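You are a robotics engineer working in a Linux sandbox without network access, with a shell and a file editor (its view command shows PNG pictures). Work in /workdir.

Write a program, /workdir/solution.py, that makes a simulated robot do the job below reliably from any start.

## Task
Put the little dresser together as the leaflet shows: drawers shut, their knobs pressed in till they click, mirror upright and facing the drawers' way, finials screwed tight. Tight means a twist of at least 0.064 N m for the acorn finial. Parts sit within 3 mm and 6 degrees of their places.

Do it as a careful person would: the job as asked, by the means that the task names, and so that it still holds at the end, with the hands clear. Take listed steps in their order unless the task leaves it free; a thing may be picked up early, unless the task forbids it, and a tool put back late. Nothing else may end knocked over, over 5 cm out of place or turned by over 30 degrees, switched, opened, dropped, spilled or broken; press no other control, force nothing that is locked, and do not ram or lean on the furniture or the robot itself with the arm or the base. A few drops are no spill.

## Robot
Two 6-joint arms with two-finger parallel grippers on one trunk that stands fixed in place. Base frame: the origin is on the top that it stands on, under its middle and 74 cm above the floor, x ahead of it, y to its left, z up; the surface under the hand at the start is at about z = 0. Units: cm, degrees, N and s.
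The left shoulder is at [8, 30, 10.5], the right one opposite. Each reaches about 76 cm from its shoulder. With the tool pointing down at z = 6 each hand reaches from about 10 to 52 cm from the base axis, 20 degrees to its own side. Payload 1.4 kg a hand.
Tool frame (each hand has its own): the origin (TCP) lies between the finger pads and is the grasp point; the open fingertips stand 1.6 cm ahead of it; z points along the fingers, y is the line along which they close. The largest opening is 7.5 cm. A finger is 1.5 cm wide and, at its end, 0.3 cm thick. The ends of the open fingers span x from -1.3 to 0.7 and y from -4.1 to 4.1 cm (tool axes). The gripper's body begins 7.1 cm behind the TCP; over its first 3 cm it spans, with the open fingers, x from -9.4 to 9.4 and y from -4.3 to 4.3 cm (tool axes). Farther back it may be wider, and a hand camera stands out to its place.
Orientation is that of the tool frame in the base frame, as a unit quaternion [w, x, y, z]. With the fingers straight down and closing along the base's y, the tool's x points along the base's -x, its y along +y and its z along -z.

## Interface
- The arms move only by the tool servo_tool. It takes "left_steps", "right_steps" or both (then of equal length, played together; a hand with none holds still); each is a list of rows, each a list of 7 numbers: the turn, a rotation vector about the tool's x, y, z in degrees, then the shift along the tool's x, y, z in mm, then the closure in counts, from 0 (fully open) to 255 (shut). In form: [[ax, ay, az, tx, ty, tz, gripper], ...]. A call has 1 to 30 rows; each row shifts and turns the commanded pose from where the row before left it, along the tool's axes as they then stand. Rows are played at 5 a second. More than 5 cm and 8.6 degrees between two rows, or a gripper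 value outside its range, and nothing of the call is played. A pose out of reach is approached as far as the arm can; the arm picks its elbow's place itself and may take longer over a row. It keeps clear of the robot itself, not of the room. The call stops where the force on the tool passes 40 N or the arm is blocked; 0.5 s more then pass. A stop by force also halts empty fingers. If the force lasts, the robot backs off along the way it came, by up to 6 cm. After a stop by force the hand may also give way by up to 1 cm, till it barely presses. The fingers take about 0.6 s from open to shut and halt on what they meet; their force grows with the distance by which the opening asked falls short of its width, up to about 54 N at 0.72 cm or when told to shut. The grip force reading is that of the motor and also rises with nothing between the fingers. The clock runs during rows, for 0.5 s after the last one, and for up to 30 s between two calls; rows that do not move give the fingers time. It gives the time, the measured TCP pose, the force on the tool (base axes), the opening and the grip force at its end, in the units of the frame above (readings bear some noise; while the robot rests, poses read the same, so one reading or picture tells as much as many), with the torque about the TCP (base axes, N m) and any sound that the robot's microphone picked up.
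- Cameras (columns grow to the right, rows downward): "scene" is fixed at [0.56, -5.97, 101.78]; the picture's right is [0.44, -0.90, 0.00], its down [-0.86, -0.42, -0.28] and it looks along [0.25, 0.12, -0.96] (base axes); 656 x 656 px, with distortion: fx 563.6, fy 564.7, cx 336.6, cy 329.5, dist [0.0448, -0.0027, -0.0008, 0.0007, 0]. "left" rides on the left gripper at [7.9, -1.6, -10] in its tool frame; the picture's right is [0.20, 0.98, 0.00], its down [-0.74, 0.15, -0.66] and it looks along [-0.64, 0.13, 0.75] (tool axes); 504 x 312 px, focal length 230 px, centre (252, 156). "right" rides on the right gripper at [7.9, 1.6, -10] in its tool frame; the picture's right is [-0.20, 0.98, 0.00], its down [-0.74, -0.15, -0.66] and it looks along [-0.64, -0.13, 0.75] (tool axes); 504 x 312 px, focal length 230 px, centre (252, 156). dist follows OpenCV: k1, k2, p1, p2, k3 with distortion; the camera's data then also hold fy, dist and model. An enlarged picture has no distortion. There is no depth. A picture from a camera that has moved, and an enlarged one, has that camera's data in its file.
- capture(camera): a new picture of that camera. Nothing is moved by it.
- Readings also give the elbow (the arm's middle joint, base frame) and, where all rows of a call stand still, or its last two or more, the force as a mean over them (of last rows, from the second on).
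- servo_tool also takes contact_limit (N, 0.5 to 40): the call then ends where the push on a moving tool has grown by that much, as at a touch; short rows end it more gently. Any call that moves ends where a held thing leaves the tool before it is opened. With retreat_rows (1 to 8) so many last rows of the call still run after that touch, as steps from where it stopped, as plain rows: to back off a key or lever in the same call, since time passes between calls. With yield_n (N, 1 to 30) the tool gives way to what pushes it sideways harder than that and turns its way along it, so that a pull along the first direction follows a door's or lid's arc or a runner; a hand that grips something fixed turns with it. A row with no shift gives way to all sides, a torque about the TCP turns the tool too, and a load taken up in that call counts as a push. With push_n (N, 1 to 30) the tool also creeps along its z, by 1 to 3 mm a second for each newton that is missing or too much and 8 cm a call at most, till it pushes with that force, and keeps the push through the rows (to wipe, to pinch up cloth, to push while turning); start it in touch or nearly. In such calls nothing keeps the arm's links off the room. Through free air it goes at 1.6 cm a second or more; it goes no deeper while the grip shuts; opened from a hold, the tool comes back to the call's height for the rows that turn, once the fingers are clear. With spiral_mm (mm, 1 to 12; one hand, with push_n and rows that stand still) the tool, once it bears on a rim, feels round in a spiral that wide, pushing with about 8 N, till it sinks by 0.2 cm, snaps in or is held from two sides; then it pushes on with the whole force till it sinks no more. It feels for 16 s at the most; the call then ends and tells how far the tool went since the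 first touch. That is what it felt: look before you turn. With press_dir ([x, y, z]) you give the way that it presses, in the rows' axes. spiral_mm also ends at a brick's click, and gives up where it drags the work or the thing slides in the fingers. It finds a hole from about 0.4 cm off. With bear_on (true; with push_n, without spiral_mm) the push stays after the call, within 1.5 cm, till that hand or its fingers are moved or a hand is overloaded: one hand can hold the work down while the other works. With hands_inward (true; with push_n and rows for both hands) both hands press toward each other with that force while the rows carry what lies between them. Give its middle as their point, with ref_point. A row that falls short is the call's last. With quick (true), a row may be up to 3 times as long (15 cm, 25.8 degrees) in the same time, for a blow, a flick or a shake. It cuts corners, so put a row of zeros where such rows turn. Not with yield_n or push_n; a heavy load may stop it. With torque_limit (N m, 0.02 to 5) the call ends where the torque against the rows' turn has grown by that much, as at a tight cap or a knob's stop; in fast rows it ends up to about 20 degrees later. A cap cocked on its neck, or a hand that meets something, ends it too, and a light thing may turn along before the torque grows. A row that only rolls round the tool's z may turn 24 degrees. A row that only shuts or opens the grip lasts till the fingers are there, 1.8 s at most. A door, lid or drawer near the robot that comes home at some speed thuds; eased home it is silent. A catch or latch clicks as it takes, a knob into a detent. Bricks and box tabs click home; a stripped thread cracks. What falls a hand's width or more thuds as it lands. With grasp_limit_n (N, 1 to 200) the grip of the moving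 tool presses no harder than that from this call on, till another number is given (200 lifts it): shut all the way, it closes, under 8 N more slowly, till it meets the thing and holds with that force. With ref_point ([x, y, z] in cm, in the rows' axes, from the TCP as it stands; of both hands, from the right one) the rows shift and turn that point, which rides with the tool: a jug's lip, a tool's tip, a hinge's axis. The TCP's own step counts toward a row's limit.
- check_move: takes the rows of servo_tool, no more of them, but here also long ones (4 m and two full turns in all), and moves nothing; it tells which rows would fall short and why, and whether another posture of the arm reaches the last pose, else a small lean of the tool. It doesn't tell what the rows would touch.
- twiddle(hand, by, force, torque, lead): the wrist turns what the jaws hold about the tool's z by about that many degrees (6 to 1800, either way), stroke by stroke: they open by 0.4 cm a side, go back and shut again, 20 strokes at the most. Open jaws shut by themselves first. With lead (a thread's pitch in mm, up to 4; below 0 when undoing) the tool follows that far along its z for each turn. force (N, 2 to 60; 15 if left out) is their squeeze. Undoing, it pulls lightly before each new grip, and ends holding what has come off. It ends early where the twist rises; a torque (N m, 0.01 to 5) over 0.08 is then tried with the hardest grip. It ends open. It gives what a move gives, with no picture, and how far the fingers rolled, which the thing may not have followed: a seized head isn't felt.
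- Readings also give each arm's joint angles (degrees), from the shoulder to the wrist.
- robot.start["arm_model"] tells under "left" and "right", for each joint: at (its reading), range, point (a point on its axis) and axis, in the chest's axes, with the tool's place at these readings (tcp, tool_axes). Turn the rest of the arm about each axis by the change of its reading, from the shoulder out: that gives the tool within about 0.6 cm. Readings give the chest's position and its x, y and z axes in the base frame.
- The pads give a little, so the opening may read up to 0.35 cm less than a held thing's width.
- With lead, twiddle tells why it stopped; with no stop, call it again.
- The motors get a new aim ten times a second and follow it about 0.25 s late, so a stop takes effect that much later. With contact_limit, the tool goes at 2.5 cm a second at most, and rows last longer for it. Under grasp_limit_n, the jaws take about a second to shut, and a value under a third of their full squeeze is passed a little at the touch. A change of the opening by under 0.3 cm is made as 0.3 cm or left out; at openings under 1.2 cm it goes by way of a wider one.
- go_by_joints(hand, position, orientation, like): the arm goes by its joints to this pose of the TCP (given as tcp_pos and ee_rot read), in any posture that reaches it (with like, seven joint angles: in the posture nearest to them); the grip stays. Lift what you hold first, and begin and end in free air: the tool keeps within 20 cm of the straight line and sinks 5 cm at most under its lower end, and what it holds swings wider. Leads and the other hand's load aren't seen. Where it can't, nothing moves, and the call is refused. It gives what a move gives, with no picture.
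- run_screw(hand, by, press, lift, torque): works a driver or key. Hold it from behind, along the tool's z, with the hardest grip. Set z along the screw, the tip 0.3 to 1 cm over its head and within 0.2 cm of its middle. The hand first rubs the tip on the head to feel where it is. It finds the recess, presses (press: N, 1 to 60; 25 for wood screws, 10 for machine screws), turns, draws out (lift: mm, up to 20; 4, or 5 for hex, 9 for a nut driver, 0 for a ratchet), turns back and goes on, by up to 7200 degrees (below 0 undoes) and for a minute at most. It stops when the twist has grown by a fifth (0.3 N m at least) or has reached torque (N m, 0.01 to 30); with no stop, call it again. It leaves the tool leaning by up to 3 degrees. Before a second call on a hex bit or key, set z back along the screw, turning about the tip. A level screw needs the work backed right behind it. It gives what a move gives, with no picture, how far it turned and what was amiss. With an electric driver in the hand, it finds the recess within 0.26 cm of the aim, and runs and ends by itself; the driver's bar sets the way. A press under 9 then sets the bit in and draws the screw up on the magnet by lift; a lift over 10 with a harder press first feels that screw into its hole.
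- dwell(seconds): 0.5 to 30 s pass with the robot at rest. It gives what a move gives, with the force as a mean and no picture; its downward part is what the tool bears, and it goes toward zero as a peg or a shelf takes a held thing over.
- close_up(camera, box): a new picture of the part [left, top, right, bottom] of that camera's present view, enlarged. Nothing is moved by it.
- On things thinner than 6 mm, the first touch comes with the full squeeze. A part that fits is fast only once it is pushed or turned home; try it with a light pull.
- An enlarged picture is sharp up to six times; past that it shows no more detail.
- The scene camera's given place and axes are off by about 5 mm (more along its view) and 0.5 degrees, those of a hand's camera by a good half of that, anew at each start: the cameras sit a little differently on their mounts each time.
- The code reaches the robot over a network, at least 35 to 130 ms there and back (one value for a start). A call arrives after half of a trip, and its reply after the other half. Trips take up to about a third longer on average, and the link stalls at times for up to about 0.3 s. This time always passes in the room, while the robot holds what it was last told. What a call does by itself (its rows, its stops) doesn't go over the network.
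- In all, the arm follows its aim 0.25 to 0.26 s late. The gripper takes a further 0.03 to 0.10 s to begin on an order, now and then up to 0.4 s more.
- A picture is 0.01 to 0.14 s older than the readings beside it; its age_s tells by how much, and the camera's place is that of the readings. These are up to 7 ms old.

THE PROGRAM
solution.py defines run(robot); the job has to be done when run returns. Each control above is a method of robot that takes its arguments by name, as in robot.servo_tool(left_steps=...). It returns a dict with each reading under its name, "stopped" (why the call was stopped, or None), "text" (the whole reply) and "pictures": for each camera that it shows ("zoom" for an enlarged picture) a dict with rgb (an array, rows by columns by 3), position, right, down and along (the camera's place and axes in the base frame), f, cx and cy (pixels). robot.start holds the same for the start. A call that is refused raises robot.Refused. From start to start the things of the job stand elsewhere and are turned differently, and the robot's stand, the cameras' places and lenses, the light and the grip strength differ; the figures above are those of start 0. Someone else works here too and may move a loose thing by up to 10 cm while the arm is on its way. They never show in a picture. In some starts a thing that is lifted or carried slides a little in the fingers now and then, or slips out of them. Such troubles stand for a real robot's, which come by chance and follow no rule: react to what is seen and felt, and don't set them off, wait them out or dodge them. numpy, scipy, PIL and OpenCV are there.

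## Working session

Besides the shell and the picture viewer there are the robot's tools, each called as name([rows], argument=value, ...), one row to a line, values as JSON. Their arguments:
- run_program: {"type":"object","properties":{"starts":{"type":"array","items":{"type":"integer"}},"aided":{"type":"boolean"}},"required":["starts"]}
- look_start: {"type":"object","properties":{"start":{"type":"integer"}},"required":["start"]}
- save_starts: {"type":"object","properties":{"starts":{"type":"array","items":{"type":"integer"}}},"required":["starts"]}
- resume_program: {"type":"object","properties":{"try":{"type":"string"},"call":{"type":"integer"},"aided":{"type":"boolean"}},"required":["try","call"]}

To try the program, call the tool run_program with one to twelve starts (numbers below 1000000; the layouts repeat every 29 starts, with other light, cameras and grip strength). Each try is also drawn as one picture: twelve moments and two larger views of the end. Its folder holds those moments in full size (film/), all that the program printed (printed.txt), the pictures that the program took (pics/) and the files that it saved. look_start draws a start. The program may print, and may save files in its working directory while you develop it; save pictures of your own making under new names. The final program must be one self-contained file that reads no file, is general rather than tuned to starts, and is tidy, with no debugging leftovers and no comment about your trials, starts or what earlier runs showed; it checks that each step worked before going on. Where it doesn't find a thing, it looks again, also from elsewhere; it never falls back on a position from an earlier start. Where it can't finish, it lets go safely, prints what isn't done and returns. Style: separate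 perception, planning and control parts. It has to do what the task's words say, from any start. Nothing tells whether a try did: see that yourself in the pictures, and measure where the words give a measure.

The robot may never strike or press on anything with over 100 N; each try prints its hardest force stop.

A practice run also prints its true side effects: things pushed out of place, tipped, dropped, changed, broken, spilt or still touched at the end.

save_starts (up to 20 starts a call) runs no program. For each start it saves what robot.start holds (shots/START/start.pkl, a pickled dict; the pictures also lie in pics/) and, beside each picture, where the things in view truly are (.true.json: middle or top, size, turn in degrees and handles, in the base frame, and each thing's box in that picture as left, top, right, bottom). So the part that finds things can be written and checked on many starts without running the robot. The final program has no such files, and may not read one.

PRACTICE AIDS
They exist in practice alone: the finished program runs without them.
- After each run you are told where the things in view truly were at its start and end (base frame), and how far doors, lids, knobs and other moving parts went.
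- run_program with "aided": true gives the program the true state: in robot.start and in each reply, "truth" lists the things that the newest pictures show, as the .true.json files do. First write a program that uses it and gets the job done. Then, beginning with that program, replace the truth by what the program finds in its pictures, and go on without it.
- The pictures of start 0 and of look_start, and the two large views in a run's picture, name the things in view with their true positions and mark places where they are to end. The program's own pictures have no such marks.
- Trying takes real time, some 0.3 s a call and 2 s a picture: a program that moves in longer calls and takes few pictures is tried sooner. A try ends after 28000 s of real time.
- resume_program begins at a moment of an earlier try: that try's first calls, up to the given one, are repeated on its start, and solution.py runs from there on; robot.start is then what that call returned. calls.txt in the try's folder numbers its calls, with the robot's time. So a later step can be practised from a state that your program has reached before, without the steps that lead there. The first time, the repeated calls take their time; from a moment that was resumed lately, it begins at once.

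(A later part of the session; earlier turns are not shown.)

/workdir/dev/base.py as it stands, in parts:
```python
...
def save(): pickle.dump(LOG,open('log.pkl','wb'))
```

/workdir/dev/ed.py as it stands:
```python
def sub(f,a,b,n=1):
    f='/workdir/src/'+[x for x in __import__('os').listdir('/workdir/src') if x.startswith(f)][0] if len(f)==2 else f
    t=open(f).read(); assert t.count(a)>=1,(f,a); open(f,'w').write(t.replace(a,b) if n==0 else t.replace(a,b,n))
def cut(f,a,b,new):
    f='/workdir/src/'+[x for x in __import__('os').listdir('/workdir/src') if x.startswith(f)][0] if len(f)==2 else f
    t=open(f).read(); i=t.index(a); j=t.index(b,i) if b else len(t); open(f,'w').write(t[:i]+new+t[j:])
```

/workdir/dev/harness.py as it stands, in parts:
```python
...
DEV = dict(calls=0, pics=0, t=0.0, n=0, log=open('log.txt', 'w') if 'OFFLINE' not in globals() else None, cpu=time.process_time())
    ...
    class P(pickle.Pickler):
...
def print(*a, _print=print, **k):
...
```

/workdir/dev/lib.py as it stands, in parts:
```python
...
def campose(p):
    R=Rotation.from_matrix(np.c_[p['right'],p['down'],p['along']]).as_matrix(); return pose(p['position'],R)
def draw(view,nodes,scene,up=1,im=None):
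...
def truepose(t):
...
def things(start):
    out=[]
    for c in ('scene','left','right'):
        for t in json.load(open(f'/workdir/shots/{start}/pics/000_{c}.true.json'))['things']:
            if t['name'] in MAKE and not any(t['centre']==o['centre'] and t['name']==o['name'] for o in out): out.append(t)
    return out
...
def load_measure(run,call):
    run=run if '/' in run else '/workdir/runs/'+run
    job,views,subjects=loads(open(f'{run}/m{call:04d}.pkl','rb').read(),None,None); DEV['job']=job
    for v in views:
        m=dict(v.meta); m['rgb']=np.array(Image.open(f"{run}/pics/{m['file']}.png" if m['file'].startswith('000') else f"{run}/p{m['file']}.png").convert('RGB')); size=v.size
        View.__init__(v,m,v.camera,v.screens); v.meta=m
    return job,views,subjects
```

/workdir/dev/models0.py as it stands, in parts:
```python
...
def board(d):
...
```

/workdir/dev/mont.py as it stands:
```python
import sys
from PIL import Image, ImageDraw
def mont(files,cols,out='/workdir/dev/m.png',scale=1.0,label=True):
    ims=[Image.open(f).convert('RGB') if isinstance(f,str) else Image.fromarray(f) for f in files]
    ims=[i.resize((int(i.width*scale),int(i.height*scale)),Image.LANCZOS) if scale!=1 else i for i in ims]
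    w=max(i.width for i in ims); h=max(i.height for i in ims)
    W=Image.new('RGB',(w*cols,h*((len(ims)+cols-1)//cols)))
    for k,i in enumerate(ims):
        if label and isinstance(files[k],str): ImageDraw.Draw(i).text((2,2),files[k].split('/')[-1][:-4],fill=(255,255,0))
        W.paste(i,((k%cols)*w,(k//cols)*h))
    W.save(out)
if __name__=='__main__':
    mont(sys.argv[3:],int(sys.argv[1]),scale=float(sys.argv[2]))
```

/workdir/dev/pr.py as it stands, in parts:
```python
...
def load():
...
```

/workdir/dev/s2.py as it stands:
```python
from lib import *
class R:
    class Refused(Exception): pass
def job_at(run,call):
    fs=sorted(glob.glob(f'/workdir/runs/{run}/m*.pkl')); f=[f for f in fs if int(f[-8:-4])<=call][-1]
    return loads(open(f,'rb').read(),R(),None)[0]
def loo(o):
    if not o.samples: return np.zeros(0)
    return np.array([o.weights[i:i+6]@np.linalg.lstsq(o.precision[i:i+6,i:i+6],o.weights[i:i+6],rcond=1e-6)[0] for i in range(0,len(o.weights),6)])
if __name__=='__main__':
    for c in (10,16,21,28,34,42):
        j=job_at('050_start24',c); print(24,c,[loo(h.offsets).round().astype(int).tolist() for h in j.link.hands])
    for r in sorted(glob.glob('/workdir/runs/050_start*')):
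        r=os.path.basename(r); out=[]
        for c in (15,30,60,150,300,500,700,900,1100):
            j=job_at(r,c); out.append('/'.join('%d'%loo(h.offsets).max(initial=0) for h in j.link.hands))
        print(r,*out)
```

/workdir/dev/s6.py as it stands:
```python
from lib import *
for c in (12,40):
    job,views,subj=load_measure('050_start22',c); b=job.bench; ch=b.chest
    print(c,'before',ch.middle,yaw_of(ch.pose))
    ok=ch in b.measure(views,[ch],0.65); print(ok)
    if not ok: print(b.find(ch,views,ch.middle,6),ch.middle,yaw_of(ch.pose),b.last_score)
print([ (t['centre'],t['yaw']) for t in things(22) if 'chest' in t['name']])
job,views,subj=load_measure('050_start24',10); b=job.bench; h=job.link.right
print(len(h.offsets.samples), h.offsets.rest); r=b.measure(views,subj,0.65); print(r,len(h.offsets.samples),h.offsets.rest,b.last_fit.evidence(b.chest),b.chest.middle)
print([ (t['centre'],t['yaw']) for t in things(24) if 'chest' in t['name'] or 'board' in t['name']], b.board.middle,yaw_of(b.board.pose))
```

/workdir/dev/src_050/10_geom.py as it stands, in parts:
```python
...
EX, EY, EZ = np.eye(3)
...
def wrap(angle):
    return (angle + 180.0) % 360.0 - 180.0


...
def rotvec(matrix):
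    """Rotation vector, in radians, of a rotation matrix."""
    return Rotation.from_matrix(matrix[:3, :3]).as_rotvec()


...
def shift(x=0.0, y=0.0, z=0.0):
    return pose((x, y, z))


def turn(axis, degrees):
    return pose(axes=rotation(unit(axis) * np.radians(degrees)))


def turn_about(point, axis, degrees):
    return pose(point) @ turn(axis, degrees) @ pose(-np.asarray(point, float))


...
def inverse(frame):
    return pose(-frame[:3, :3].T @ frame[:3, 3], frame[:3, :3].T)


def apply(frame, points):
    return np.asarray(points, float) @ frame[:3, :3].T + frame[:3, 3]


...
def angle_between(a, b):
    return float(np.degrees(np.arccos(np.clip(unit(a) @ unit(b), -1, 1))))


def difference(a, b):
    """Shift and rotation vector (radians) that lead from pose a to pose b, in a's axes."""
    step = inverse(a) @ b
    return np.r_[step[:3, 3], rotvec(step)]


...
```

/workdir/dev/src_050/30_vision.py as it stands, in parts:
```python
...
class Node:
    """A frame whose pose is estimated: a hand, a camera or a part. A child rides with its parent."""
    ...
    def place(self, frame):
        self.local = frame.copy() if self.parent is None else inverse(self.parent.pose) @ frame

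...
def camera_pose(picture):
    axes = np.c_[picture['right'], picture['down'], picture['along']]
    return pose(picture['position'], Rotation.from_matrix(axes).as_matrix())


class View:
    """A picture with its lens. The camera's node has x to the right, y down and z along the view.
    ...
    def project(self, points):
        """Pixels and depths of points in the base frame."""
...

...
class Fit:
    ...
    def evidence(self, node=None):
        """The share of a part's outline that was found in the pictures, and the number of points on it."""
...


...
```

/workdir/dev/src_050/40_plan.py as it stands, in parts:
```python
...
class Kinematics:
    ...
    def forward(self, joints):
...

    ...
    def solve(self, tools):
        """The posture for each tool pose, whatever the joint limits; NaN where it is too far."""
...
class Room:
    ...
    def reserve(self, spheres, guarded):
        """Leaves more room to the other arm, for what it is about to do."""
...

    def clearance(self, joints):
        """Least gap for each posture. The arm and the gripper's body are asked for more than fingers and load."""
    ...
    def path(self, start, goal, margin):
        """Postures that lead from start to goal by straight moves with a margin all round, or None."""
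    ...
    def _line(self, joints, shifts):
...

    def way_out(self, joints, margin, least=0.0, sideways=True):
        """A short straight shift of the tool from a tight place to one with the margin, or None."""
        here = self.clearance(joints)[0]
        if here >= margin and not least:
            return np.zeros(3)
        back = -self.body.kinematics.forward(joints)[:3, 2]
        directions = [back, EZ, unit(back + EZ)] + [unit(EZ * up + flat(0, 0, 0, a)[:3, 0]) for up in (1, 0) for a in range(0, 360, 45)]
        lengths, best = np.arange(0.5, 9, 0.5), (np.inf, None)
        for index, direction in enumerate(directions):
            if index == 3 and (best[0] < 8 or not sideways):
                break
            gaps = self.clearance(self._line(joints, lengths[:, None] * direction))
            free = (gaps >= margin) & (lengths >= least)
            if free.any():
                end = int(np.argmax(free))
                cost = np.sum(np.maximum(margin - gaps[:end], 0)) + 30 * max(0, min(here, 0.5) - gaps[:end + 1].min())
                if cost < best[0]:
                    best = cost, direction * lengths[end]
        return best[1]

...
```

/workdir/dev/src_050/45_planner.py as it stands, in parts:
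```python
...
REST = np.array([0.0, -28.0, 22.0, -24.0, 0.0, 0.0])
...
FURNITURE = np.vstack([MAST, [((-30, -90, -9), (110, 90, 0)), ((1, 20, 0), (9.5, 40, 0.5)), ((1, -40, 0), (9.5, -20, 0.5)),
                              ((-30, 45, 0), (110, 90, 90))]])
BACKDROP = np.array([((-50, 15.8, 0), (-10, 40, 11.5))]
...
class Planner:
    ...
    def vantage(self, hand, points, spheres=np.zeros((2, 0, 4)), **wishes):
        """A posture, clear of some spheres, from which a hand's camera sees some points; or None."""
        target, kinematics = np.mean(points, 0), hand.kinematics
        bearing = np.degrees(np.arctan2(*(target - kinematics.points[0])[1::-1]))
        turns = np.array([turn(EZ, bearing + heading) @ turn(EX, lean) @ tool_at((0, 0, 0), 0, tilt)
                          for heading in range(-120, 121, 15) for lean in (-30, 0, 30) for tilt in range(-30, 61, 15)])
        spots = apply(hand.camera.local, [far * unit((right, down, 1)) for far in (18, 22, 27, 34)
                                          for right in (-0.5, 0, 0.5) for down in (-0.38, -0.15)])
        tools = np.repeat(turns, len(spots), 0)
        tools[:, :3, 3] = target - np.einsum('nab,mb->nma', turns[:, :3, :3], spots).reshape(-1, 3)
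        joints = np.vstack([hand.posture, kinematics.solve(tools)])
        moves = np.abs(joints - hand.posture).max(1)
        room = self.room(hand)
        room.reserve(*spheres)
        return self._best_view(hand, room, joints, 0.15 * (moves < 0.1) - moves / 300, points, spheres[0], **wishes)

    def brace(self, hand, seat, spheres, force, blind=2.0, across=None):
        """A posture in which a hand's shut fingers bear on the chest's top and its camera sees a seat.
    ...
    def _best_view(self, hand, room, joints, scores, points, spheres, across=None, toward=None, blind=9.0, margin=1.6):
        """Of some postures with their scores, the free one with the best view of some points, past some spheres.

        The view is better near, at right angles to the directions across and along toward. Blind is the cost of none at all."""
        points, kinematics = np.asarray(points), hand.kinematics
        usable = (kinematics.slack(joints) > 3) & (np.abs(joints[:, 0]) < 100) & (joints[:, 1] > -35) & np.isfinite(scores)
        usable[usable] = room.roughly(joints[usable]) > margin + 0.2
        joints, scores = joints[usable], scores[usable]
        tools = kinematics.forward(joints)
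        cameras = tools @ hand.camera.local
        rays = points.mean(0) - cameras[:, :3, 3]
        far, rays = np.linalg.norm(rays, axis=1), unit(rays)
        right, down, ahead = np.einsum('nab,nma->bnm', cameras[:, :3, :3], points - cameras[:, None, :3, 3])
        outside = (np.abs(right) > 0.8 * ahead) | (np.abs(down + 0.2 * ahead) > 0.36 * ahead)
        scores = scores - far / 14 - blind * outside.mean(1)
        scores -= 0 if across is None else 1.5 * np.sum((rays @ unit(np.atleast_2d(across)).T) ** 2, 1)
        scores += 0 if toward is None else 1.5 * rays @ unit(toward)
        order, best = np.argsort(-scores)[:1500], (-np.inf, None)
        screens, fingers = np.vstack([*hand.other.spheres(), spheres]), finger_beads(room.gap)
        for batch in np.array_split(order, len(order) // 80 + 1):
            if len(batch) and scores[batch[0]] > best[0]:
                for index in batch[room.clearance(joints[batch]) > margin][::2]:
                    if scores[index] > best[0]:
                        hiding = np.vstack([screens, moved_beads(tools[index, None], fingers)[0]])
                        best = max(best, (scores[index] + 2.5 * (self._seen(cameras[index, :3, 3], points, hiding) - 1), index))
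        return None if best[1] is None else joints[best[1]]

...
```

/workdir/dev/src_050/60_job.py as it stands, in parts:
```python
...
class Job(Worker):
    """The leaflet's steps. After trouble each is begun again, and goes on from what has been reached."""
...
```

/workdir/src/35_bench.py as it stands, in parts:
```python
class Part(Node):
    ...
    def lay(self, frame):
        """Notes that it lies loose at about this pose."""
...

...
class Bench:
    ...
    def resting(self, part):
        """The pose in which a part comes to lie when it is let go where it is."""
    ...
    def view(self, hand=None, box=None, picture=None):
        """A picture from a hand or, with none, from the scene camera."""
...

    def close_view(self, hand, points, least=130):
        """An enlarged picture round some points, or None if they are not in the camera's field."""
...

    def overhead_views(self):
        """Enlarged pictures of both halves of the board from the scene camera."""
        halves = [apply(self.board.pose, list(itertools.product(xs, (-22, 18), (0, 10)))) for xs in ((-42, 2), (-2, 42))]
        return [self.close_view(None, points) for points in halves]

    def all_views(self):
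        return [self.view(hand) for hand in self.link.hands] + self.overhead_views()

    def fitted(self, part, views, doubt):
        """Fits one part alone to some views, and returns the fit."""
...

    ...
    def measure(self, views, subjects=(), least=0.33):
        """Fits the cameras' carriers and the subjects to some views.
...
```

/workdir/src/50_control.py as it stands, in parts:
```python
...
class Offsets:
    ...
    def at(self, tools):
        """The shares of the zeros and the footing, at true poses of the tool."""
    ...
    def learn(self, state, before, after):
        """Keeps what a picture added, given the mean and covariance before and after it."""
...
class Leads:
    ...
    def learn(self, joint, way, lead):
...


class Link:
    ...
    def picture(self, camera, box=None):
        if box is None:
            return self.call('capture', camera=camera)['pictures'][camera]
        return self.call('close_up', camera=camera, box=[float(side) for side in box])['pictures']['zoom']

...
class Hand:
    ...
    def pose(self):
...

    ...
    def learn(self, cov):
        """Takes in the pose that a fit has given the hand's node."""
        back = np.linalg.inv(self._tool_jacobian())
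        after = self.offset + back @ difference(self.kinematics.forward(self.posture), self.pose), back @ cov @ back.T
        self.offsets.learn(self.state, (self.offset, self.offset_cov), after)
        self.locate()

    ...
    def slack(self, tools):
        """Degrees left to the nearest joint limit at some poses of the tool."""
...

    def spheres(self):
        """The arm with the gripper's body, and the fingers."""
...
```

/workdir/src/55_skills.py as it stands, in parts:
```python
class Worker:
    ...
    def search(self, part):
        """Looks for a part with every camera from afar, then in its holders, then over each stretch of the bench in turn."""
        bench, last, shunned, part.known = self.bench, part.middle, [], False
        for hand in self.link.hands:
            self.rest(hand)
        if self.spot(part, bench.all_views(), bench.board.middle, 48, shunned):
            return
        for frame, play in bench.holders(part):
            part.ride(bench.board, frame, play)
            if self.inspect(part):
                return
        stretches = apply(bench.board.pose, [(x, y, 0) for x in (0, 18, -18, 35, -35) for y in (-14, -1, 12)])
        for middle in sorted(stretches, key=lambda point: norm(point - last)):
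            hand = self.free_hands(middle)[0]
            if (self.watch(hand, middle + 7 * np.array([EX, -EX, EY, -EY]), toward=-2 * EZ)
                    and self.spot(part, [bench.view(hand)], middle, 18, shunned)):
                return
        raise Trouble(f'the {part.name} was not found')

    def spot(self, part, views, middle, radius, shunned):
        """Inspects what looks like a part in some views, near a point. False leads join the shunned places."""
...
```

```bash
cd /workdir/dev; cat > e54.py <<'EOF'
from ed import *
sub('50', """        after = self.offset + back @ difference(self.kinematics.forward(self.posture), self.pose), back @ cov @ back.T
        self.offsets.learn(self.state, (self.offset, self.offset_cov), after)
""", """        step = wrap(self.kinematics.solve(self.pose) - self.posture)
        if not np.abs(step).max() < 15:
            step = back @ difference(self.kinematics.forward(self.posture), self.pose)
        self.offsets.learn(self.state, (self.offset, self.offset_cov), (self.offset + step, back @ cov @ back.T))
""")
sub('40', """            gaps = self.clearance(self._line(joints, lengths[:, None] * direction))
            free = (gaps >= margin) & (lengths >= least)
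""", """            gaps = self.clearance(self._line(joints, lengths[:, None] * direction))
            free = (gaps >= margin) & (lengths >= least) & np.logical_and.accumulate(gaps > -90)
""")
sub('45', """        moves = np.abs(joints - hand.posture).max(1)
        room = self.room(hand)
        room.reserve(*spheres)
        return self._best_view(hand, room, joints, 0.15 * (moves < 0.1) - moves / 300, points, spheres[0], **wishes)
""", """        moves = np.abs(joints - hand.posture).max(1)
        scores = np.where(joints[:, 2] > -45, 0.15 * (moves < 0.1) - moves / 300, np.nan)
        room = self.room(hand)
        room.reserve(*spheres)
        return self._best_view(hand, room, joints, scores, points, spheres[0], **wishes)
""")
sub('45', """(kinematics.slack(joints) > 3) & (np.abs(joints[:, 0]) < 100) & (joints[:, 1] > -35)""", """(kinematics.slack(joints) > 3) & (joints[:, 1] > -35)""")
sub('45', """        scores = scores - far / 14 - blind * outside.mean(1)
""", """        scores = scores - far / 14 - blind * outside.mean(1) - 2 * (np.abs(joints[:, 0]) > 100)
""")
EOF
python3 e54.py; python3 s6.py | tail -2; cat > s7.py <<'EOF'
from s2 import *
for c in (34,42):
    j=job_at('050_start24',c); h=j.link.left; print(c,h.posture,h.joints,h.offsets.at(h.pose),h.pose[:3,3])
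    r=j.planner.room(h); print(r.clearance(h.posture), r.way_out(h.posture,1.5)); p=r.path(h.posture,REST,1.5); print(None if p is None else np.array(p))
EOF
python3 s7.py
```

```text
[<lib.Part object at 0x7f298f9c60d0>] 1 [ 0.92  0.28 -0.2  -0.18 -0.83 -0.67] (0.7903802619130134, 168) [28.08 -0.74  5.5 ]
[([29.5, -1.8, 4.9], 0.0), ([32.4, 0.2, 1.4], -94.0)] [30.79  1.04  1.38] -94.190035709788
34 [-64.34  57.39 -70.83 -19.21 -19.85 105.96] [-64.3  59.3 -72.  -23.6 -18.7 107.5] [-0.12 -0.43  0.24  1.46 -0.93 -0.14] [ 23.02 -27.64  18.72]
[-3.07] [0. 6. 0.]
[[-64.34  57.39 -70.83 -19.21 -19.85 105.96]
 [-63.84  49.56 -55.84 -26.21 -20.12 105.51]
 [-63.32  45.18 -47.95 -29.57 -20.39 105.05]
 [-62.78  41.68 -41.86 -31.98 -20.68 104.56]
 [-62.23  38.64 -36.74 -33.88 -20.98 104.06]
 [-61.65  35.89 -32.25 -35.44 -21.28 103.53]
 [-61.05  33.35 -28.21 -36.73 -21.6  102.98]
 [  0.   -28.    22.   -24.     0.     0.  ]]
42 [-64.62  58.82 -72.58 -20.49 -19.29 107.15] [-64.2  59.9 -74.7 -22.9 -18.6 107.5] [-0.36  0.24  1.54 -0.23 -0.54  0.27] [ 23.26 -28.47  18.61]
[-6.12] [0.  3.5 0. ]
[[-64.62  58.82 -72.58 -20.49 -19.29 107.15]
 [-64.2   50.95 -57.39 -27.69 -19.53 106.77]
 [-63.76  46.83 -49.87 -30.97 -19.78 106.39]
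 [-63.3   43.56 -44.09 -33.33 -20.03 105.99]
 [-62.83  40.72 -39.23 -35.21 -20.29 105.57]
 [  0.   -28.    22.   -24.     0.     0.  ]]
```

```bash
cd /workdir/dev; python3 - <<'EOF'
from lib import *
T=things(24)
B=[truepose(t) for t in T if 'board' in t['name']][0]
for t in T: print(t['name'],t['centre'],t.get('yaw'),t.get('tilt'),t.get('size'),'board',apply(inverse(B),t['centre']))
EOF
ls ../shots/24/pics ../shots/53/pics ../runs/050_start24 | head -40; grep -n "def board_shape" -A22 ../src/20_shapes.py; cat y1.py; cat mk.sh; sed -n 1,200p mock.py | head -120
```

```text
little teal chest [29.5, -1.8, 4.9] 0.0 0 [22.8, 11.3, 8.6] board [ 2.2  -2.75  4.9 ]
little drawer [27.0, 21.1, 2.8] -94.0 88 [10.4, 4.6, 10.6] board [-20.47  -6.84   2.8 ]
little drawer [40.4, 20.3, 2.8] -94.0 88 [10.4, 4.6, 10.6] board [-20.61   6.58   2.8 ]
scalloped rail [28.0, -23.2, 2.4] -94.0 16 [12.0, 0.8, 3.5] board [23.65 -2.76  2.4 ]
mirror post [20.8, -17.1, 8.3] -94.0 7 [2.6, 1.6, 15.5] board [ 18.07 -10.36   8.3 ]
mirror post [20.4, -23.2, 8.3] 86.0 7 [2.6, 1.6, 15.5] board [ 24.18 -10.34   8.3 ]
arched mirror [34.6, -23.8, 7.7] -94.0 15 [15.8, 1.2, 14.4] board [23.79  3.87  7.7 ]
brass drawer knob [27.7, 41.8, 1.0] 77.0 90 [2.0, 2.0, 3.2] board [-41.17  -7.59   1.  ]
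brass drawer knob [35.1, 26.5, 1.6] 89.0 90 [2.0, 2.0, 3.2] board [-26.42   0.86   1.6 ]
acorn finial [-4.2, -31.3, 1.2] 13.0 90 [2.4, 2.4, 3.4] board [ 33.98 -34.31   1.2 ]
acorn finial [26.4, -38.0, 1.2] 103.0 90 [2.4, 2.4, 3.4] board [38.53 -3.32  1.2 ]
dresser project board [32.4, 0.2, 1.4] -94.0 0 [72.0, 30.0, 2.8] board [0.  0.  1.4]
../runs/050_start24:
calls.txt
film
film.png
log.txt
m0000.pkl
m0006.pkl
m0008.pkl
m0010.pkl
m0016.pkl
m0018.pkl
m0021.pkl
m0022.pkl
m0028.pkl
m0030.pkl
m0032.pkl
m0034.pkl
m0042.pkl
m0050.pkl
m0051.pkl
m0052.pkl
m0060.pkl
m0061.pkl
m0062.pkl
m0070.pkl
m0071.pkl
m0072.pkl
m0080.pkl
m0083.pkl
m0087.pkl
m0089.pkl
m0092.pkl
m0100.pkl
m0101.pkl
m0102.pkl
p003_left.png
p004_right.png
p005_zoom.png
p006_zoom.png
p008_left.png
82:def board_shape():
83-    pieces = box(span(36.0), span(15.0), (0, 0.6), CORK) + box((14.95, 27.0), (-11.5, -7.5), (0.6, 2.38), WOOD)
84-    for side in (-1, 1):
85-        pieces += box(span(5.0, 23.5), (-2.5 + side * 0.51, -2.5 + side * 1.48), (0.6, 1.38), WOOD)
86-        pieces += box(span(5.0, 23.5), (5.5 + side * 0.67, 5.5 + side * 1.66), (0.6, 2.77), WOOD)
87-    for y in (0, 8):
88-        pieces += box(span(1.3, -31.5), span(1.6, y - 8.4), (0.6, 1.39), WOOD)
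89-        for side in (-1, 1):
90-            pieces += box((side * 0.7 - 31.5, side * 0.95 - 31.5), span(1.52, y - 8.4), (1.39, 1.61), WOOD)
91-    return Shape(pieces)
92-
93-
94-def finger_shape(gap):
95-    """Both fingers and the gripper's body, in the tool's frame."""
96-    pieces = []
97-    for side in (-1, 1):
98-        rings = [[(front, side * (gap / 2 + inner), z), (front, side * (gap / 2 + outer), z),
99-                  (back, side * (gap / 2 + outer), z), (back, side * (gap / 2 + inner), z)]
100-                 for z, front, back, inner, outer in ((1.65, 0.5, -0.71, 0.02, 0.31), (-0.94, 0.58, -2.82, 0.06, 0.68),
101-                                                      (-5.73, 0.54, -6.72, 0.38, 2.69))]
102-        pieces += [Solid(rings[0], rings[1], DARK), Solid(rings[1], rings[2], DARK)]
103-    return Shape(pieces + box((-9.4, 0.7), span(4.6), (-8.0, -4.9), UNKNOWN))
_sw=Planner.sweep
def sw(self,part):
    t=time.time(); r=_sw(self,part); log('SWEEP',part.middle,r and (r[0].side,r[1][:,:3,3].round(1).tolist(),r[0].reach(r[1]).round().tolist()),'%.1fs'%(time.time()-t),show=True); return r
Planner.sweep=sw
#!/bin/bash
# mk.sh "extras" starts...
x=$1; shift; a=(); b=(); i=0; for s in "$@"; do if ((i++%2)); then b+=($s); else a+=($s); fi; done
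cd /workdir/dev; (python3 mock.py $x ${a[@]} > /tmp/a.txt 2>&1 & python3 mock.py $x ${b[@]} > /tmp/b.txt 2>&1; wait)
cat /tmp/a.txt /tmp/b.txt | sed 's/\[[0-9]* [0-9]*s\] TIGHT [a-z]* \(0.[0-3]\|-0.[0-2]\) .*//' | tr -d '\n' | sed 's/wall [0-9]*/\n/g; s/  */ /g; s/\[ /[/g; s/ \]/]/g' | tr -d "'" | cut -c1-${W:-700}
from lib import *
# belief is truth: checks planning only
class Mock:
    class Refused(Exception): pass
    def __init__(s,st): s.start=pickle.load(open(f'/workdir/shots/{st}/start.pkl','rb')); s.t=0
    def go_by_joints(s,**k): return {}
    def servo_tool(s,**k):
        r={'stopped':None}; job=DEV['job']; n=0
        for h in job.link.hands:
            rows=k.get(h.side+'_steps')
            if rows:
                n=len(rows); assert n<=30
                for row in rows:
                    assert norm(row[:3])<=8.6 and norm(row[3:6])<=50,row
                    s.cmd[h]=displaced(s.cmd[h],np.r_[np.array(row[3:6])/10,np.radians(row[:3])])
                q=h.kinematics.solve(s.cmd[h]); a=np.zeros(7); a[JOINTS]=q*h.kinematics.signs+SQUARE
                r[h.side+'_joint angles']=a; g=7.5*(1-rows[-1][6]/255)
                r[h.side+'_finger_gap']=max(g,s.width.get(h,0)-0.1)
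                if g>s.width.get(h,0)+0.3 and h.gap<g-0.3: s.width[h]=0
        s.t+=n*0.2+0.6; r['t']=s.t; r.update(left_force=0,right_force=0,text=''); r['heard']='snap'; return r
Hand.bending=lambda self,*a: np.zeros(6)
Leads.lead=lambda self,w: 0*self.values[:,1]*w
Worker.look=lambda self,hands,subjects,*a,**k: DEV.__setitem__('pics',DEV['pics']+len(hands)) or True
_take=Worker.take
def take(self,part,choice,*a,**k):
    R=self.link.robot; sg=Hand.set_gap
    def set_gap(h,gap,force=None):
        if gap==0: R.width[h]=choice.grip.width
        sg(h,gap,force)
    Hand.set_gap=set_gap
    try: return _take(self,part,choice,*a,**k)
    finally: Hand.set_gap=sg
Worker.take=take
_follow=Hand.follow
def follow(self,way,pace=1.0,free=True):
    P=DEV['job'].planner; room=P.room(self); B=P.bench
    room.obstacles=room.obstacles[:2]; g=room.clearance(paced(self.kinematics,np.vstack([self.posture,way]),1.0))
    if g.min()<0.4:
        import inspect; log('TIGHT',self.side,g.min().round(1),[f.function for f in inspect.stack()[1:9] if f.function not in ('_','<lambda>','glide','run','<module>')],show=True)
    return _follow(self,way,pace,free)
Hand.follow=follow
def survey(self):
    B=self.bench; T=things(DEV['st']); R=self.link.robot
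    R.cmd={h:h.command.copy() for h in self.link.hands}; R.width={}
    B.board.lay(truepose([t for t in T if 'board' in t['name']][0])); B.chest.lay(truepose([t for t in T if 'chest' in t['name']][0]))
    for part,(_,home,cm,dg) in zip(B.kit,KIT): part.ride(B.board,B.board.pose@home,(cm,dg))
    for f,t in zip(B.finials,[t for t in T if 'finial' in t['name']]): f.lay(truepose(t)); f.lay(B.resting(f))
Job.survey=survey
Mock.dwell=lambda s,**k: {'left_moment':[0,0,0.3*(DEV.get('sq',0)>10)],'right_moment':[0,0,0.3*(DEV.get('sq',0)>10)]}
Bench.missing=lambda self,parts: []
Bench.follow_load=lambda self,hand: 0.0
def inspect(self,part):
    if not any(self.watch(h,part.surroundings(1.5),toward=-2*EZ,blind=9.0) for h in self.free_hands(part.middle)): log('NOVIEW',part.name,show=True)
    return True
Worker.inspect=lambda self,part: (inspect(self,part), self.bench.lodge(part) if part.kind is KNOB and part.parent is None else 0)[0]
_stroke=Worker.stroke
def stroke(self,hand,finial,swing,sq):
    DEV['sq']=sq; R=self.link.robot; sg=Hand.set_gap
    if len(swing)<18 and finial.local[2,3]>14.9: log('SWING',len(swing),show=True)
    def set_gap(h,gap,force=None):
        if gap==0: R.width[h]=2.4
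        sg(h,gap,force)
    Hand.set_gap=set_gap
    try: return _stroke(self,hand,finial,swing,sq)
    finally: Hand.set_gap=sg; finial.local[2,3]=14.45
Worker.stroke=stroke
_move=Worker.move
def move(self,part,choice):
    if choice: log('MOVE',part.name,choice.hand.side,apply(inverse(self.bench.board.pose),[part.middle,choice.end[:3,3]])[:,:2].round().tolist(),show=True)
    _move(self,part,choice)
Worker.move=move
_up=Job.set_upright
def up(self):
    m=self.bench.mirror; m.local=m.local@turn_about(MIRROR_PINS,EX,-9); _up(self)
Job.set_upright=up

if __name__=='__main__':
    DEV['verbose']='-v' in sys.argv
    for a in sys.argv[1:]:
        if a.endswith('.py'): exec(open(a).read())
    for st in [int(a) for a in sys.argv[1:] if a.isdigit()] or range(20):
        DEV.update(st=st,calls=0,pics=0,t=0,cpu=time.process_time()); print('S%d'%st,end=' '); run(Mock(st))
```

View /workdir/shots/53/pics/000_scene.png

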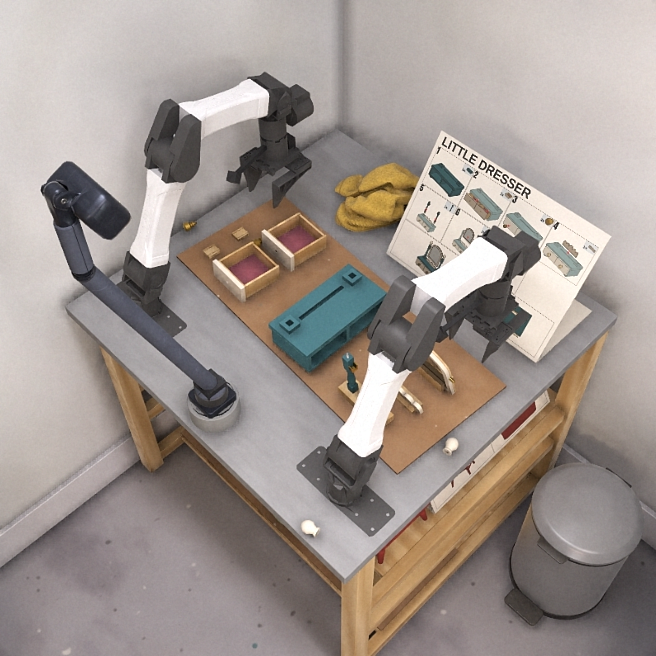

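```bash
cd /workdir/dev; python3 - <<'EOF'
from lib import *
for s in (24,53,82,111):
    print(s,[(t['name'].split()[-1],t['centre'],t.get('tilt')) for t in things(s) if not 'drawer'==t['name'].split()[-1]])
EOF
```

```text
24 [('chest', [29.5, -1.8, 4.9], 0), ('rail', [28.0, -23.2, 2.4], 16), ('post', [20.8, -17.1, 8.3], 7), ('post', [20.4, -23.2, 8.3], 7), ('mirror', [34.6, -23.8, 7.7], 15), ('knob', [27.7, 41.8, 1.0], 90), ('knob', [35.1, 26.5, 1.6], 90), ('finial', [-4.2, -31.3, 1.2], 90), ('finial', [26.4, -38.0, 1.2], 90), ('board', [32.4, 0.2, 1.4], 0)]
53 [('chest', [29.5, -1.8, 4.9], 0), ('rail', [28.0, -23.2, 2.4], 16), ('post', [20.8, -17.1, 8.3], 7), ('mirror', [34.4, -23.8, 7.7], 17), ('knob', [27.7, 41.8, 1.0], 90), ('knob', [35.1, 26.5, 1.6], 90), ('finial', [-4.2, -31.3, 1.2], 90), ('finial', [26.4, -38.0, 1.2], 90), ('board', [32.4, 0.2, 1.4], 0)]
82 [('chest', [29.5, -1.8, 4.9], 0), ('rail', [28.0, -23.2, 2.4], 16), ('post', [20.8, -17.1, 8.3], 7), ('post', [20.4, -23.2, 8.3], 7), ('mirror', [34.3, -23.8, 7.6], 18), ('knob', [27.7, 41.8, 1.0], 90), ('knob', [35.1, 26.5, 1.6], 90), ('finial', [-4.2, -31.3, 1.2], 90), ('finial', [26.4, -38.0, 1.2], 90), ('board', [32.4, 0.2, 1.4], 0)]
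111 [('chest', [29.5, -1.8, 4.9], 0), ('rail', [28.0, -23.2, 2.4], 16), ('post', [20.8, -17.1, 8.3], 7), ('mirror', [34.3, -23.8, 7.6], 18), ('knob', [27.7, 41.8, 1.0], 90), ('knob', [35.1, 26.5, 1.6], 90), ('finial', [-4.2, -31.3, 1.2], 90), ('finial', [26.4, -38.0, 1.2], 90), ('board', [32.4, 0.2, 1.4], 0)]
```

```bash
cd /workdir/dev; cat > s5.py <<'EOF'
from lib import *
ims=[]
for s,c in ((82,'scene'),(53,'scene'),(82,'left'),(0,'scene'),(3,'scene'),(7,'scene')):
    st=pickle.load(open(f'/workdir/shots/{s}/start.pkl','rb')); p=st['pictures'][c]
    v=View(p,Node('c',camera_pose(p)),np.zeros((0,4)))
    # rectified top view of the plane z=0: x 0..60, y 30..55
    xs,ys=np.meshgrid(np.arange(-10,70,0.2),np.arange(56,30,-0.2)); P=np.stack([xs,ys,0*xs],-1)
    px,d=v.project(P.reshape(-1,3)); px=px.reshape(xs.shape+(2,)).astype(np.float32)
    im=cv2.remap(np.ascontiguousarray(p['rgb']),px[...,0],px[...,1],cv2.INTER_LINEAR)
    for y in (40,45,50): im[int((56-y)/0.2),::6]=(255,0,0)
    cv2.putText(im,f'{s} {c}',(3,12),0,0.45,(0,0,255),1); ims.append(im)
Image.fromarray(np.vstack([np.hstack(ims[i:i+2]) for i in (0,2,4)])).resize((1200,585)).save('m.png')
EOF
python3 s5.py
```

```text
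(no output)
```

View /workdir/dev/m.png

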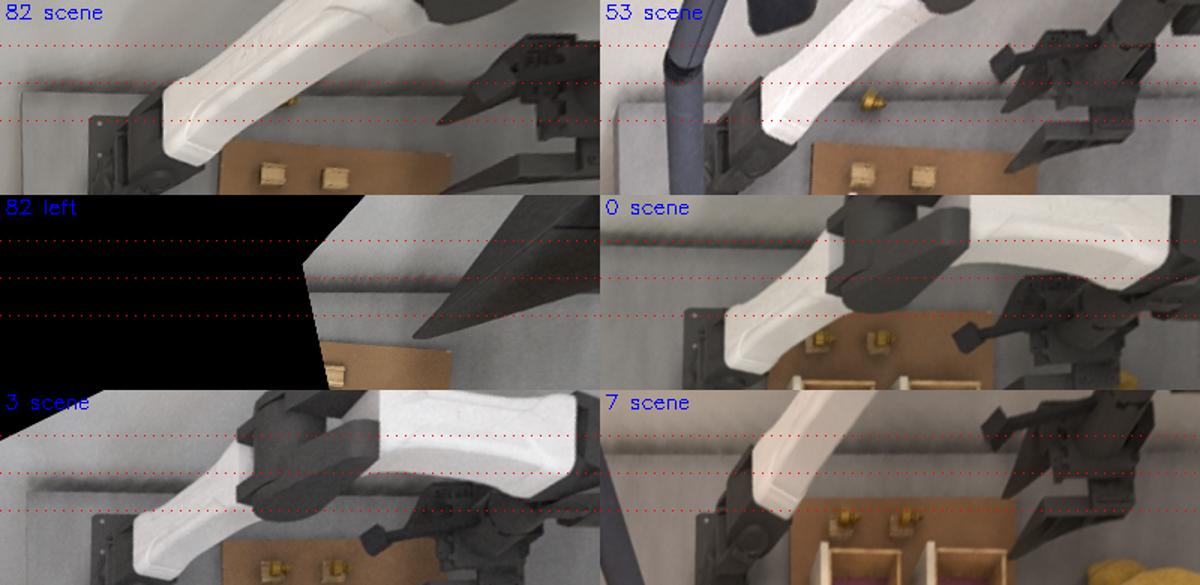

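```bash
cd /workdir/dev; cat > s5.py <<'EOF'
from lib import *
ims=[]
for s,c in ((53,'scene'),(111,'scene'),(24,'scene'),(32,'scene'),(36,'scene'),(40,'scene')):
    st=pickle.load(open(f'/workdir/shots/{s}/start.pkl','rb')); p=st['pictures'][c]
    v=View(p,Node('c',camera_pose(p)),np.zeros((0,4))); row=[]
    for z,x0 in ((0,-10),(-74,-30)):
        xs,ys=np.meshgrid(np.arange(x0,x0+60,0.2),np.arange(62,36,-0.2)); P=np.stack([xs,ys,0*xs+z],-1)
        px,d=v.project(P.reshape(-1,3)); px=px.reshape(xs.shape+(2,)).astype(np.float32)
        im=cv2.remap(np.ascontiguousarray(p['rgb']),px[...,0],px[...,1],cv2.INTER_LINEAR)
        for y in (40,45,50,55): im[int((62-y)/0.2),::6]=(255,0,0)
        cv2.putText(im,f'{s} z={z}',(3,12),0,0.45,(0,0,255),1); row.append(im)
    ims.append(np.hstack(row)); print(s,np.round(p['position']))
Image.fromarray(np.vstack([np.hstack(ims[i:i+2]) for i in (0,2,4)])).save('m.png')
EOF
python3 s5.py
```

```text
53 [-48. -82. 148.]
111 [-26. -70. 115.]
24 [ -40. -152.   48.]
32 [ -68. -147.  141.]
36 [ -20. -126.  109.]
40 [ -37. -158.  150.]
```

View /workdir/dev/m.png

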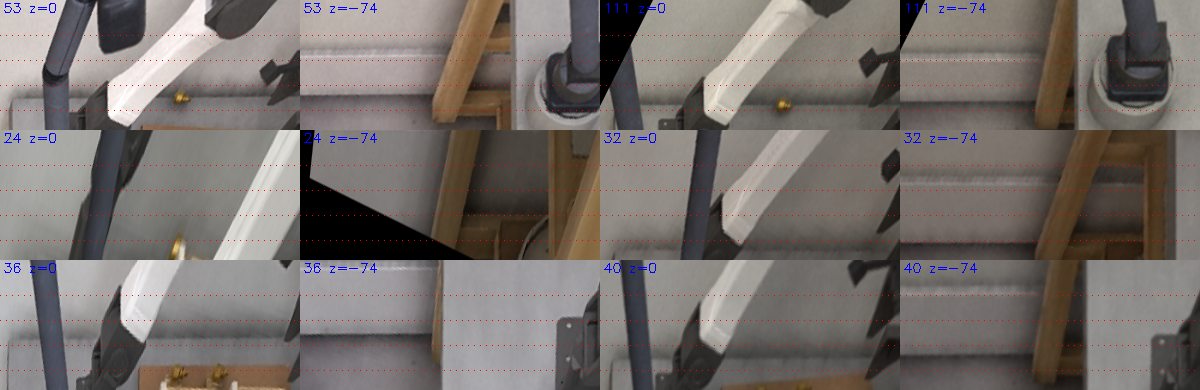

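```bash
cd /workdir/dev; cat > e55.py <<'EOF'
from ed import *
sub('45', "((-30, 45, 0), (110, 90, 90))", "((-30, 44.5, 0), (110, 90, 90))")
sub('35', '''    def overhead_views(self):
        """Enlarged pictures of both halves of the board from the scene camera."""
        halves = [apply(self.board.pose, list(itertools.product(xs, (-22, 18), (0, 10)))) for xs in ((-42, 2), (-2, 42))]
        return [self.close_view(None, points) for points in halves]

    def all_views(self):
        return [self.view(hand) for hand in self.link.hands] + self.overhead_views()
''', '''    def overhead_views(self, depth=(-22, 18)):
        """Enlarged pictures from the scene camera of both halves of the board, or of another strip along it."""
        halves = [apply(self.board.pose, list(itertools.product(xs, depth, (0, 10)))) for xs in ((-42, 2), (-2, 42))]
        return [view for view in (self.close_view(None, points) for points in halves) if view]

    def all_views(self):
        return [self.view(hand) for hand in self.link.hands] + self.overhead_views()
''')
sub('55', '''        stretches = apply(bench.board.pose, [(x, y, 0) for x in (0, 18, -18, 35, -35) for y in (-14, -1, 12)])
''', '''        if self.spot(part, bench.overhead_views((-40, -12)), apply(bench.board.pose, (0, -26, 0)), 46, shunned):
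            return
        stretches = apply(bench.board.pose, [(x, y, 0) for x in (0, 18, -18, 35, -35) for y in (-14, -1, 12, -32)])
''')
EOF
python3 e55.py; cat > y6.py <<'EOF'
_sv=Job.survey
def survey2(self):
    _sv(self); B=self.bench; T=things(DEV['st'])
    if DEV['st']%29==24:
        for k,t in zip(B.knobs[::-1],[t for t in T if 'knob' in t['name']]): k.lay(truepose(t)); k.lay(B.resting(k)); print(k.middle,k.pose[:3,2])
        for p,a in ((B.rail,16),(B.mirror,16)): p.local=p.local@turn(EX,a)
Job.survey=survey2
EOF
W=900 ./mk.sh "y1.py y6.py" 24 3
```

```text
S24 [27.7 41.8 1.01] [-0.97 0.22 0.][35.1 26.5 1.61] [-1. 0.02 0.][73 165s] MOVE knob left [[-26.0, 1.0], [-6.0, -13.0]][115 265s] MOVE knob left [[-41.0, -8.0], [-6.0, -13.0]][155] rail: the rail cannot be brought into reach[157 353s] FAILED rail AttributeError("Mock object has no attribute close_up")[157 353s] Traceback (most recent call last): File "/workdir/dev/harness.py", line 132, in run try: job.attempt(name, step) if hasattr(job, attempt) else step() ~~~~~~~~~~~^^^^^^^^^^^^ File "/workdir/src/60_job.py", line 364, in attempt self.recover(afresh=count > 1) ~~~~~~~~~~~~^^^^^^^^^^^^^^^^^^ File "/workdir/src/55_skills.py", line 509, in recover self.bench.follow_board() ~~~~~~~~~~~~~~~~~~~~~~~^^ File "/workdir/src/35_bench.py", line 156, in follow_board fit = self.fitted(board, self.overhead_views(), 5) ~~~~~~~~~~~~~~~~~~~^^ File "/workdir/src/35_bench.py", line 122, in overhead_view
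S3 [99 236s] MOVE knob left [[-31.0, -8.0], [-31.0, 1.0]][301 748s] MOVE finial right [[39.0, -15.0], [0.0, -11.0]][403 1008s] end pics 162 cpu 26 
```

```bash
cd /workdir/dev; cat > y6.py <<'EOF'
_sv=Job.survey
def survey2(self):
    _sv(self); B=self.bench; T=things(DEV['st'])
    if DEV['st']%29==24:
        for k,t in zip(B.knobs[::-1],[t for t in T if 'knob' in t['name']]): k.lay(truepose(t)); k.lay(B.resting(k))
        for p,a in ((B.rail,16),(B.mirror,17)): p.local=p.local@shift(y=0.23)@turn(EX,a)
        for p in B.posts: p.local=turn_about(p.local[:3,3],EX,7)@p.local
Job.survey=survey2
EOF
python3 mock.py y1.py y6.py 24 -v 2>&1 | grep -E "take|MOVE|TIGHT|FAIL|reach|SWEEP|NOVIEW|end pics" | cut -c1-170 | head -40
```

```text
[0 0s] take chest left z [ 0.  0. -1.] x [-1.  0.  0.] depth 1.0 score 24.49
[10 22s] take drawer left z [-0.04 -0.26 -0.97] x [ 0.06  0.96 -0.26] depth 0.7 score 6.86
[19 41s] TIGHT right 0.2 ['travel', 'brace', 'hold_chest', 'put_drawer', 'attempt']
[40 88s] take drawer left z [-0.03  0.   -1.  ] x [0.07 1.   0.  ] depth 0.3 score 6.81
[74 171s] MOVE knob left [[-26.0, 1.0], [-6.0, -13.0]]
[74 171s] take knob left z [ 0.09 -0.   -1.  ] x [-1.    0.02 -0.09] depth 1.42 score 14.11
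[90 207s] take knob left z [-0.49 -0.42 -0.77] x [ 0.58  0.5  -0.64] depth 1.42 score 7.57
[116 271s] MOVE knob left [[-41.0, -8.0], [-6.0, -13.0]]
[116 271s] take knob left z [ 0.14  0.23 -0.96] x [-0.97  0.25 -0.08] depth 1.42 score 13.74
[119 276s] TIGHT left 0.2 ['settle', 'approach', 'take']
[121 280s] TIGHT left 0.2 ['lift', 'move', 'move', 'pick_up', 'fetch']
[122 282s] TIGHT left 0.2 ['lift', 'move', 'move', 'pick_up', 'fetch']
[132 302s] take knob left z [-0.49 -0.42 -0.77] x [ 0.58  0.5  -0.64] depth 1.42 score 7.71
[156 358s] MOVE rail right [[24.0, -3.0], [0.0, -12.0]]
[156 358s] take rail right z [ 0.27 -0.02 -0.96] x [-0.07 -1.    0.  ] depth 0.3 score 13.18
[173 395s] take rail left z [-0.03 -0.42 -0.91] x [ 0.06  0.9  -0.42] depth 0.7 score 6.57
[199 462s] take post right z [ 0.14  0.7  -0.7 ] x [ 0.04 -0.71 -0.7 ] depth 0.3 score 6.80
[226 532s] take post right z [ 0.14  0.63 -0.76] x [ 0.02 -0.77 -0.64] depth 0.3 score 6.60
[249 592s] take mirror right z [ 0.24  0.75 -0.61] x [ 0.18 -0.66 -0.73] depth 0.3 score 6.77
[277 677s] take finial right z [-0.41 -0.1  -0.91] x [-0.88 -0.2   0.42] depth 1.25 score 5.87
[337 825s] MOVE finial right [[34.0, -34.0], [0.0, -14.0]]
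[337 825s] take finial right z [ 0.3  -0.2  -0.93] x [ 0.15 -0.96  0.25] depth 1.25 score 12.59
[342 842s] TIGHT right 0.2 ['settle', 'approach', 'take']
[356 879s] take finial right z [ 0.09 -0.01 -1.  ] x [-0.99  0.07 -0.09] depth 1.0 score 6.32
[423 1055s] take mirror right z [-0.02  0.87 -0.49] x [-0.17 -0.49 -0.86] depth 0.3 score 6.46
[442 1102s] end pics 168 cpu 27 wall 27
```

```bash
cd /workdir/dev; cat > s8.py <<'EOF'
from lib import *
for c in (16,28):
    job,views,subj=load_measure('050_start24',c); b=job.bench; b.measure(views)
    for p in (b.rail,b.mirror,*b.posts):
        home=p.pose; out=[]
        for lean in (0,8,16):
            for d in (1.5,3):
                p.place(home@turn(EX,lean*np.sign(home[:3,0]@b.board.pose[:3,0]))); f=b.fitted(p,views[:2],d); out.append('%d/%g: %.2f/%d lean %.0f'%(lean,d,*f.evidence(),np.degrees(rotvec(inverse(b.board.pose)@p.pose@inverse(p.pose)@p.pose))[0] if 0 else angle_between(p.pose[:3,2],EZ)))
        p.place(home); print(c,p.name,'now %.0f'%angle_between(home[:3,2],EZ),' | '.join(out))
EOF
python3 s8.py; cd ..; grep -E "TROUBLE|FAILED" runs/050_start2[67]/log.txt | cut -c1-200
```

```text
16 rail now 0 0/1.5: 0.00/0 lean 0 | 0/3: 0.00/0 lean 0 | 8/1.5: 0.00/0 lean 8 | 8/3: 0.00/0 lean 8 | 16/1.5: 0.00/0 lean 16 | 16/3: 0.00/0 lean 16
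16 mirror now 3 0/1.5: 0.25/320 lean 4 | 0/3: 0.44/320 lean 20 | 8/1.5: 0.34/320 lean 18 | 8/3: 0.46/320 lean 20 | 16/1.5: 0.44/320 lean 21 | 16/3: 0.46/320 lean 20
16 post now 0 0/1.5: 0.00/0 lean 0 | 0/3: 0.00/0 lean 0 | 8/1.5: 0.00/0 lean 8 | 8/3: 0.00/0 lean 8 | 16/1.5: 0.00/0 lean 16 | 16/3: 0.00/0 lean 16
16 post now 0 0/1.5: 0.00/0 lean 0 | 0/3: 0.00/0 lean 0 | 8/1.5: 0.00/0 lean 8 | 8/3: 0.00/0 lean 8 | 16/1.5: 0.00/0 lean 16 | 16/3: 0.00/0 lean 16
28 rail now 0 0/1.5: 0.00/0 lean 0 | 0/3: 0.00/0 lean 0 | 8/1.5: 0.00/0 lean 8 | 8/3: 0.00/0 lean 8 | 16/1.5: 0.00/0 lean 16 | 16/3: 0.00/0 lean 16
28 mirror now 3 0/1.5: 0.24/320 lean 3 | 0/3: 0.25/320 lean 6 | 8/1.5: 0.48/320 lean 21 | 8/3: 0.49/320 lean 20 | 16/1.5: 0.48/320 lean 21 | 16/3: 0.49/320 lean 21
28 post now 0 0/1.5: 0.00/0 lean 0 | 0/3: 0.00/0 lean 0 | 8/1.5: 0.00/0 lean 8 | 8/3: 0.00/0 lean 8 | 16/1.5: 0.00/0 lean 16 | 16/3: 0.00/0 lean 16
28 post now 0 0/1.5: 0.00/0 lean 0 | 0/3: 0.00/0 lean 0 | 8/1.5: 0.00/0 lean 8 | 8/3: 0.00/0 lean 8 | 16/1.5: 0.00/0 lean 16 | 16/3: 0.00/0 lean 16
runs/050_start26/log.txt:[228 355s] TROUBLE knob 1: the knob did not click < put_knob click_in
runs/050_start26/log.txt:[249 369s] TROUBLE knob 1: the knob is not where it was < put_knob take approach
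runs/050_start26/log.txt:[960 1603s] TROUBLE finial 2: the finial was not found < put_finial fetch pick_up locate search
runs/050_start26/log.txt:[993 1653s] TROUBLE finial 2: the finial is not where it was < put_finial fetch pick_up move take approach
runs/050_start27/log.txt:[145 240s] TROUBLE drawer 2: the drawer is not where it was < put_drawer fetch pick_up take approach
runs/050_start27/log.txt:[732 1084s] TROUBLE finial 1: the finial has fallen off < put_finial
```

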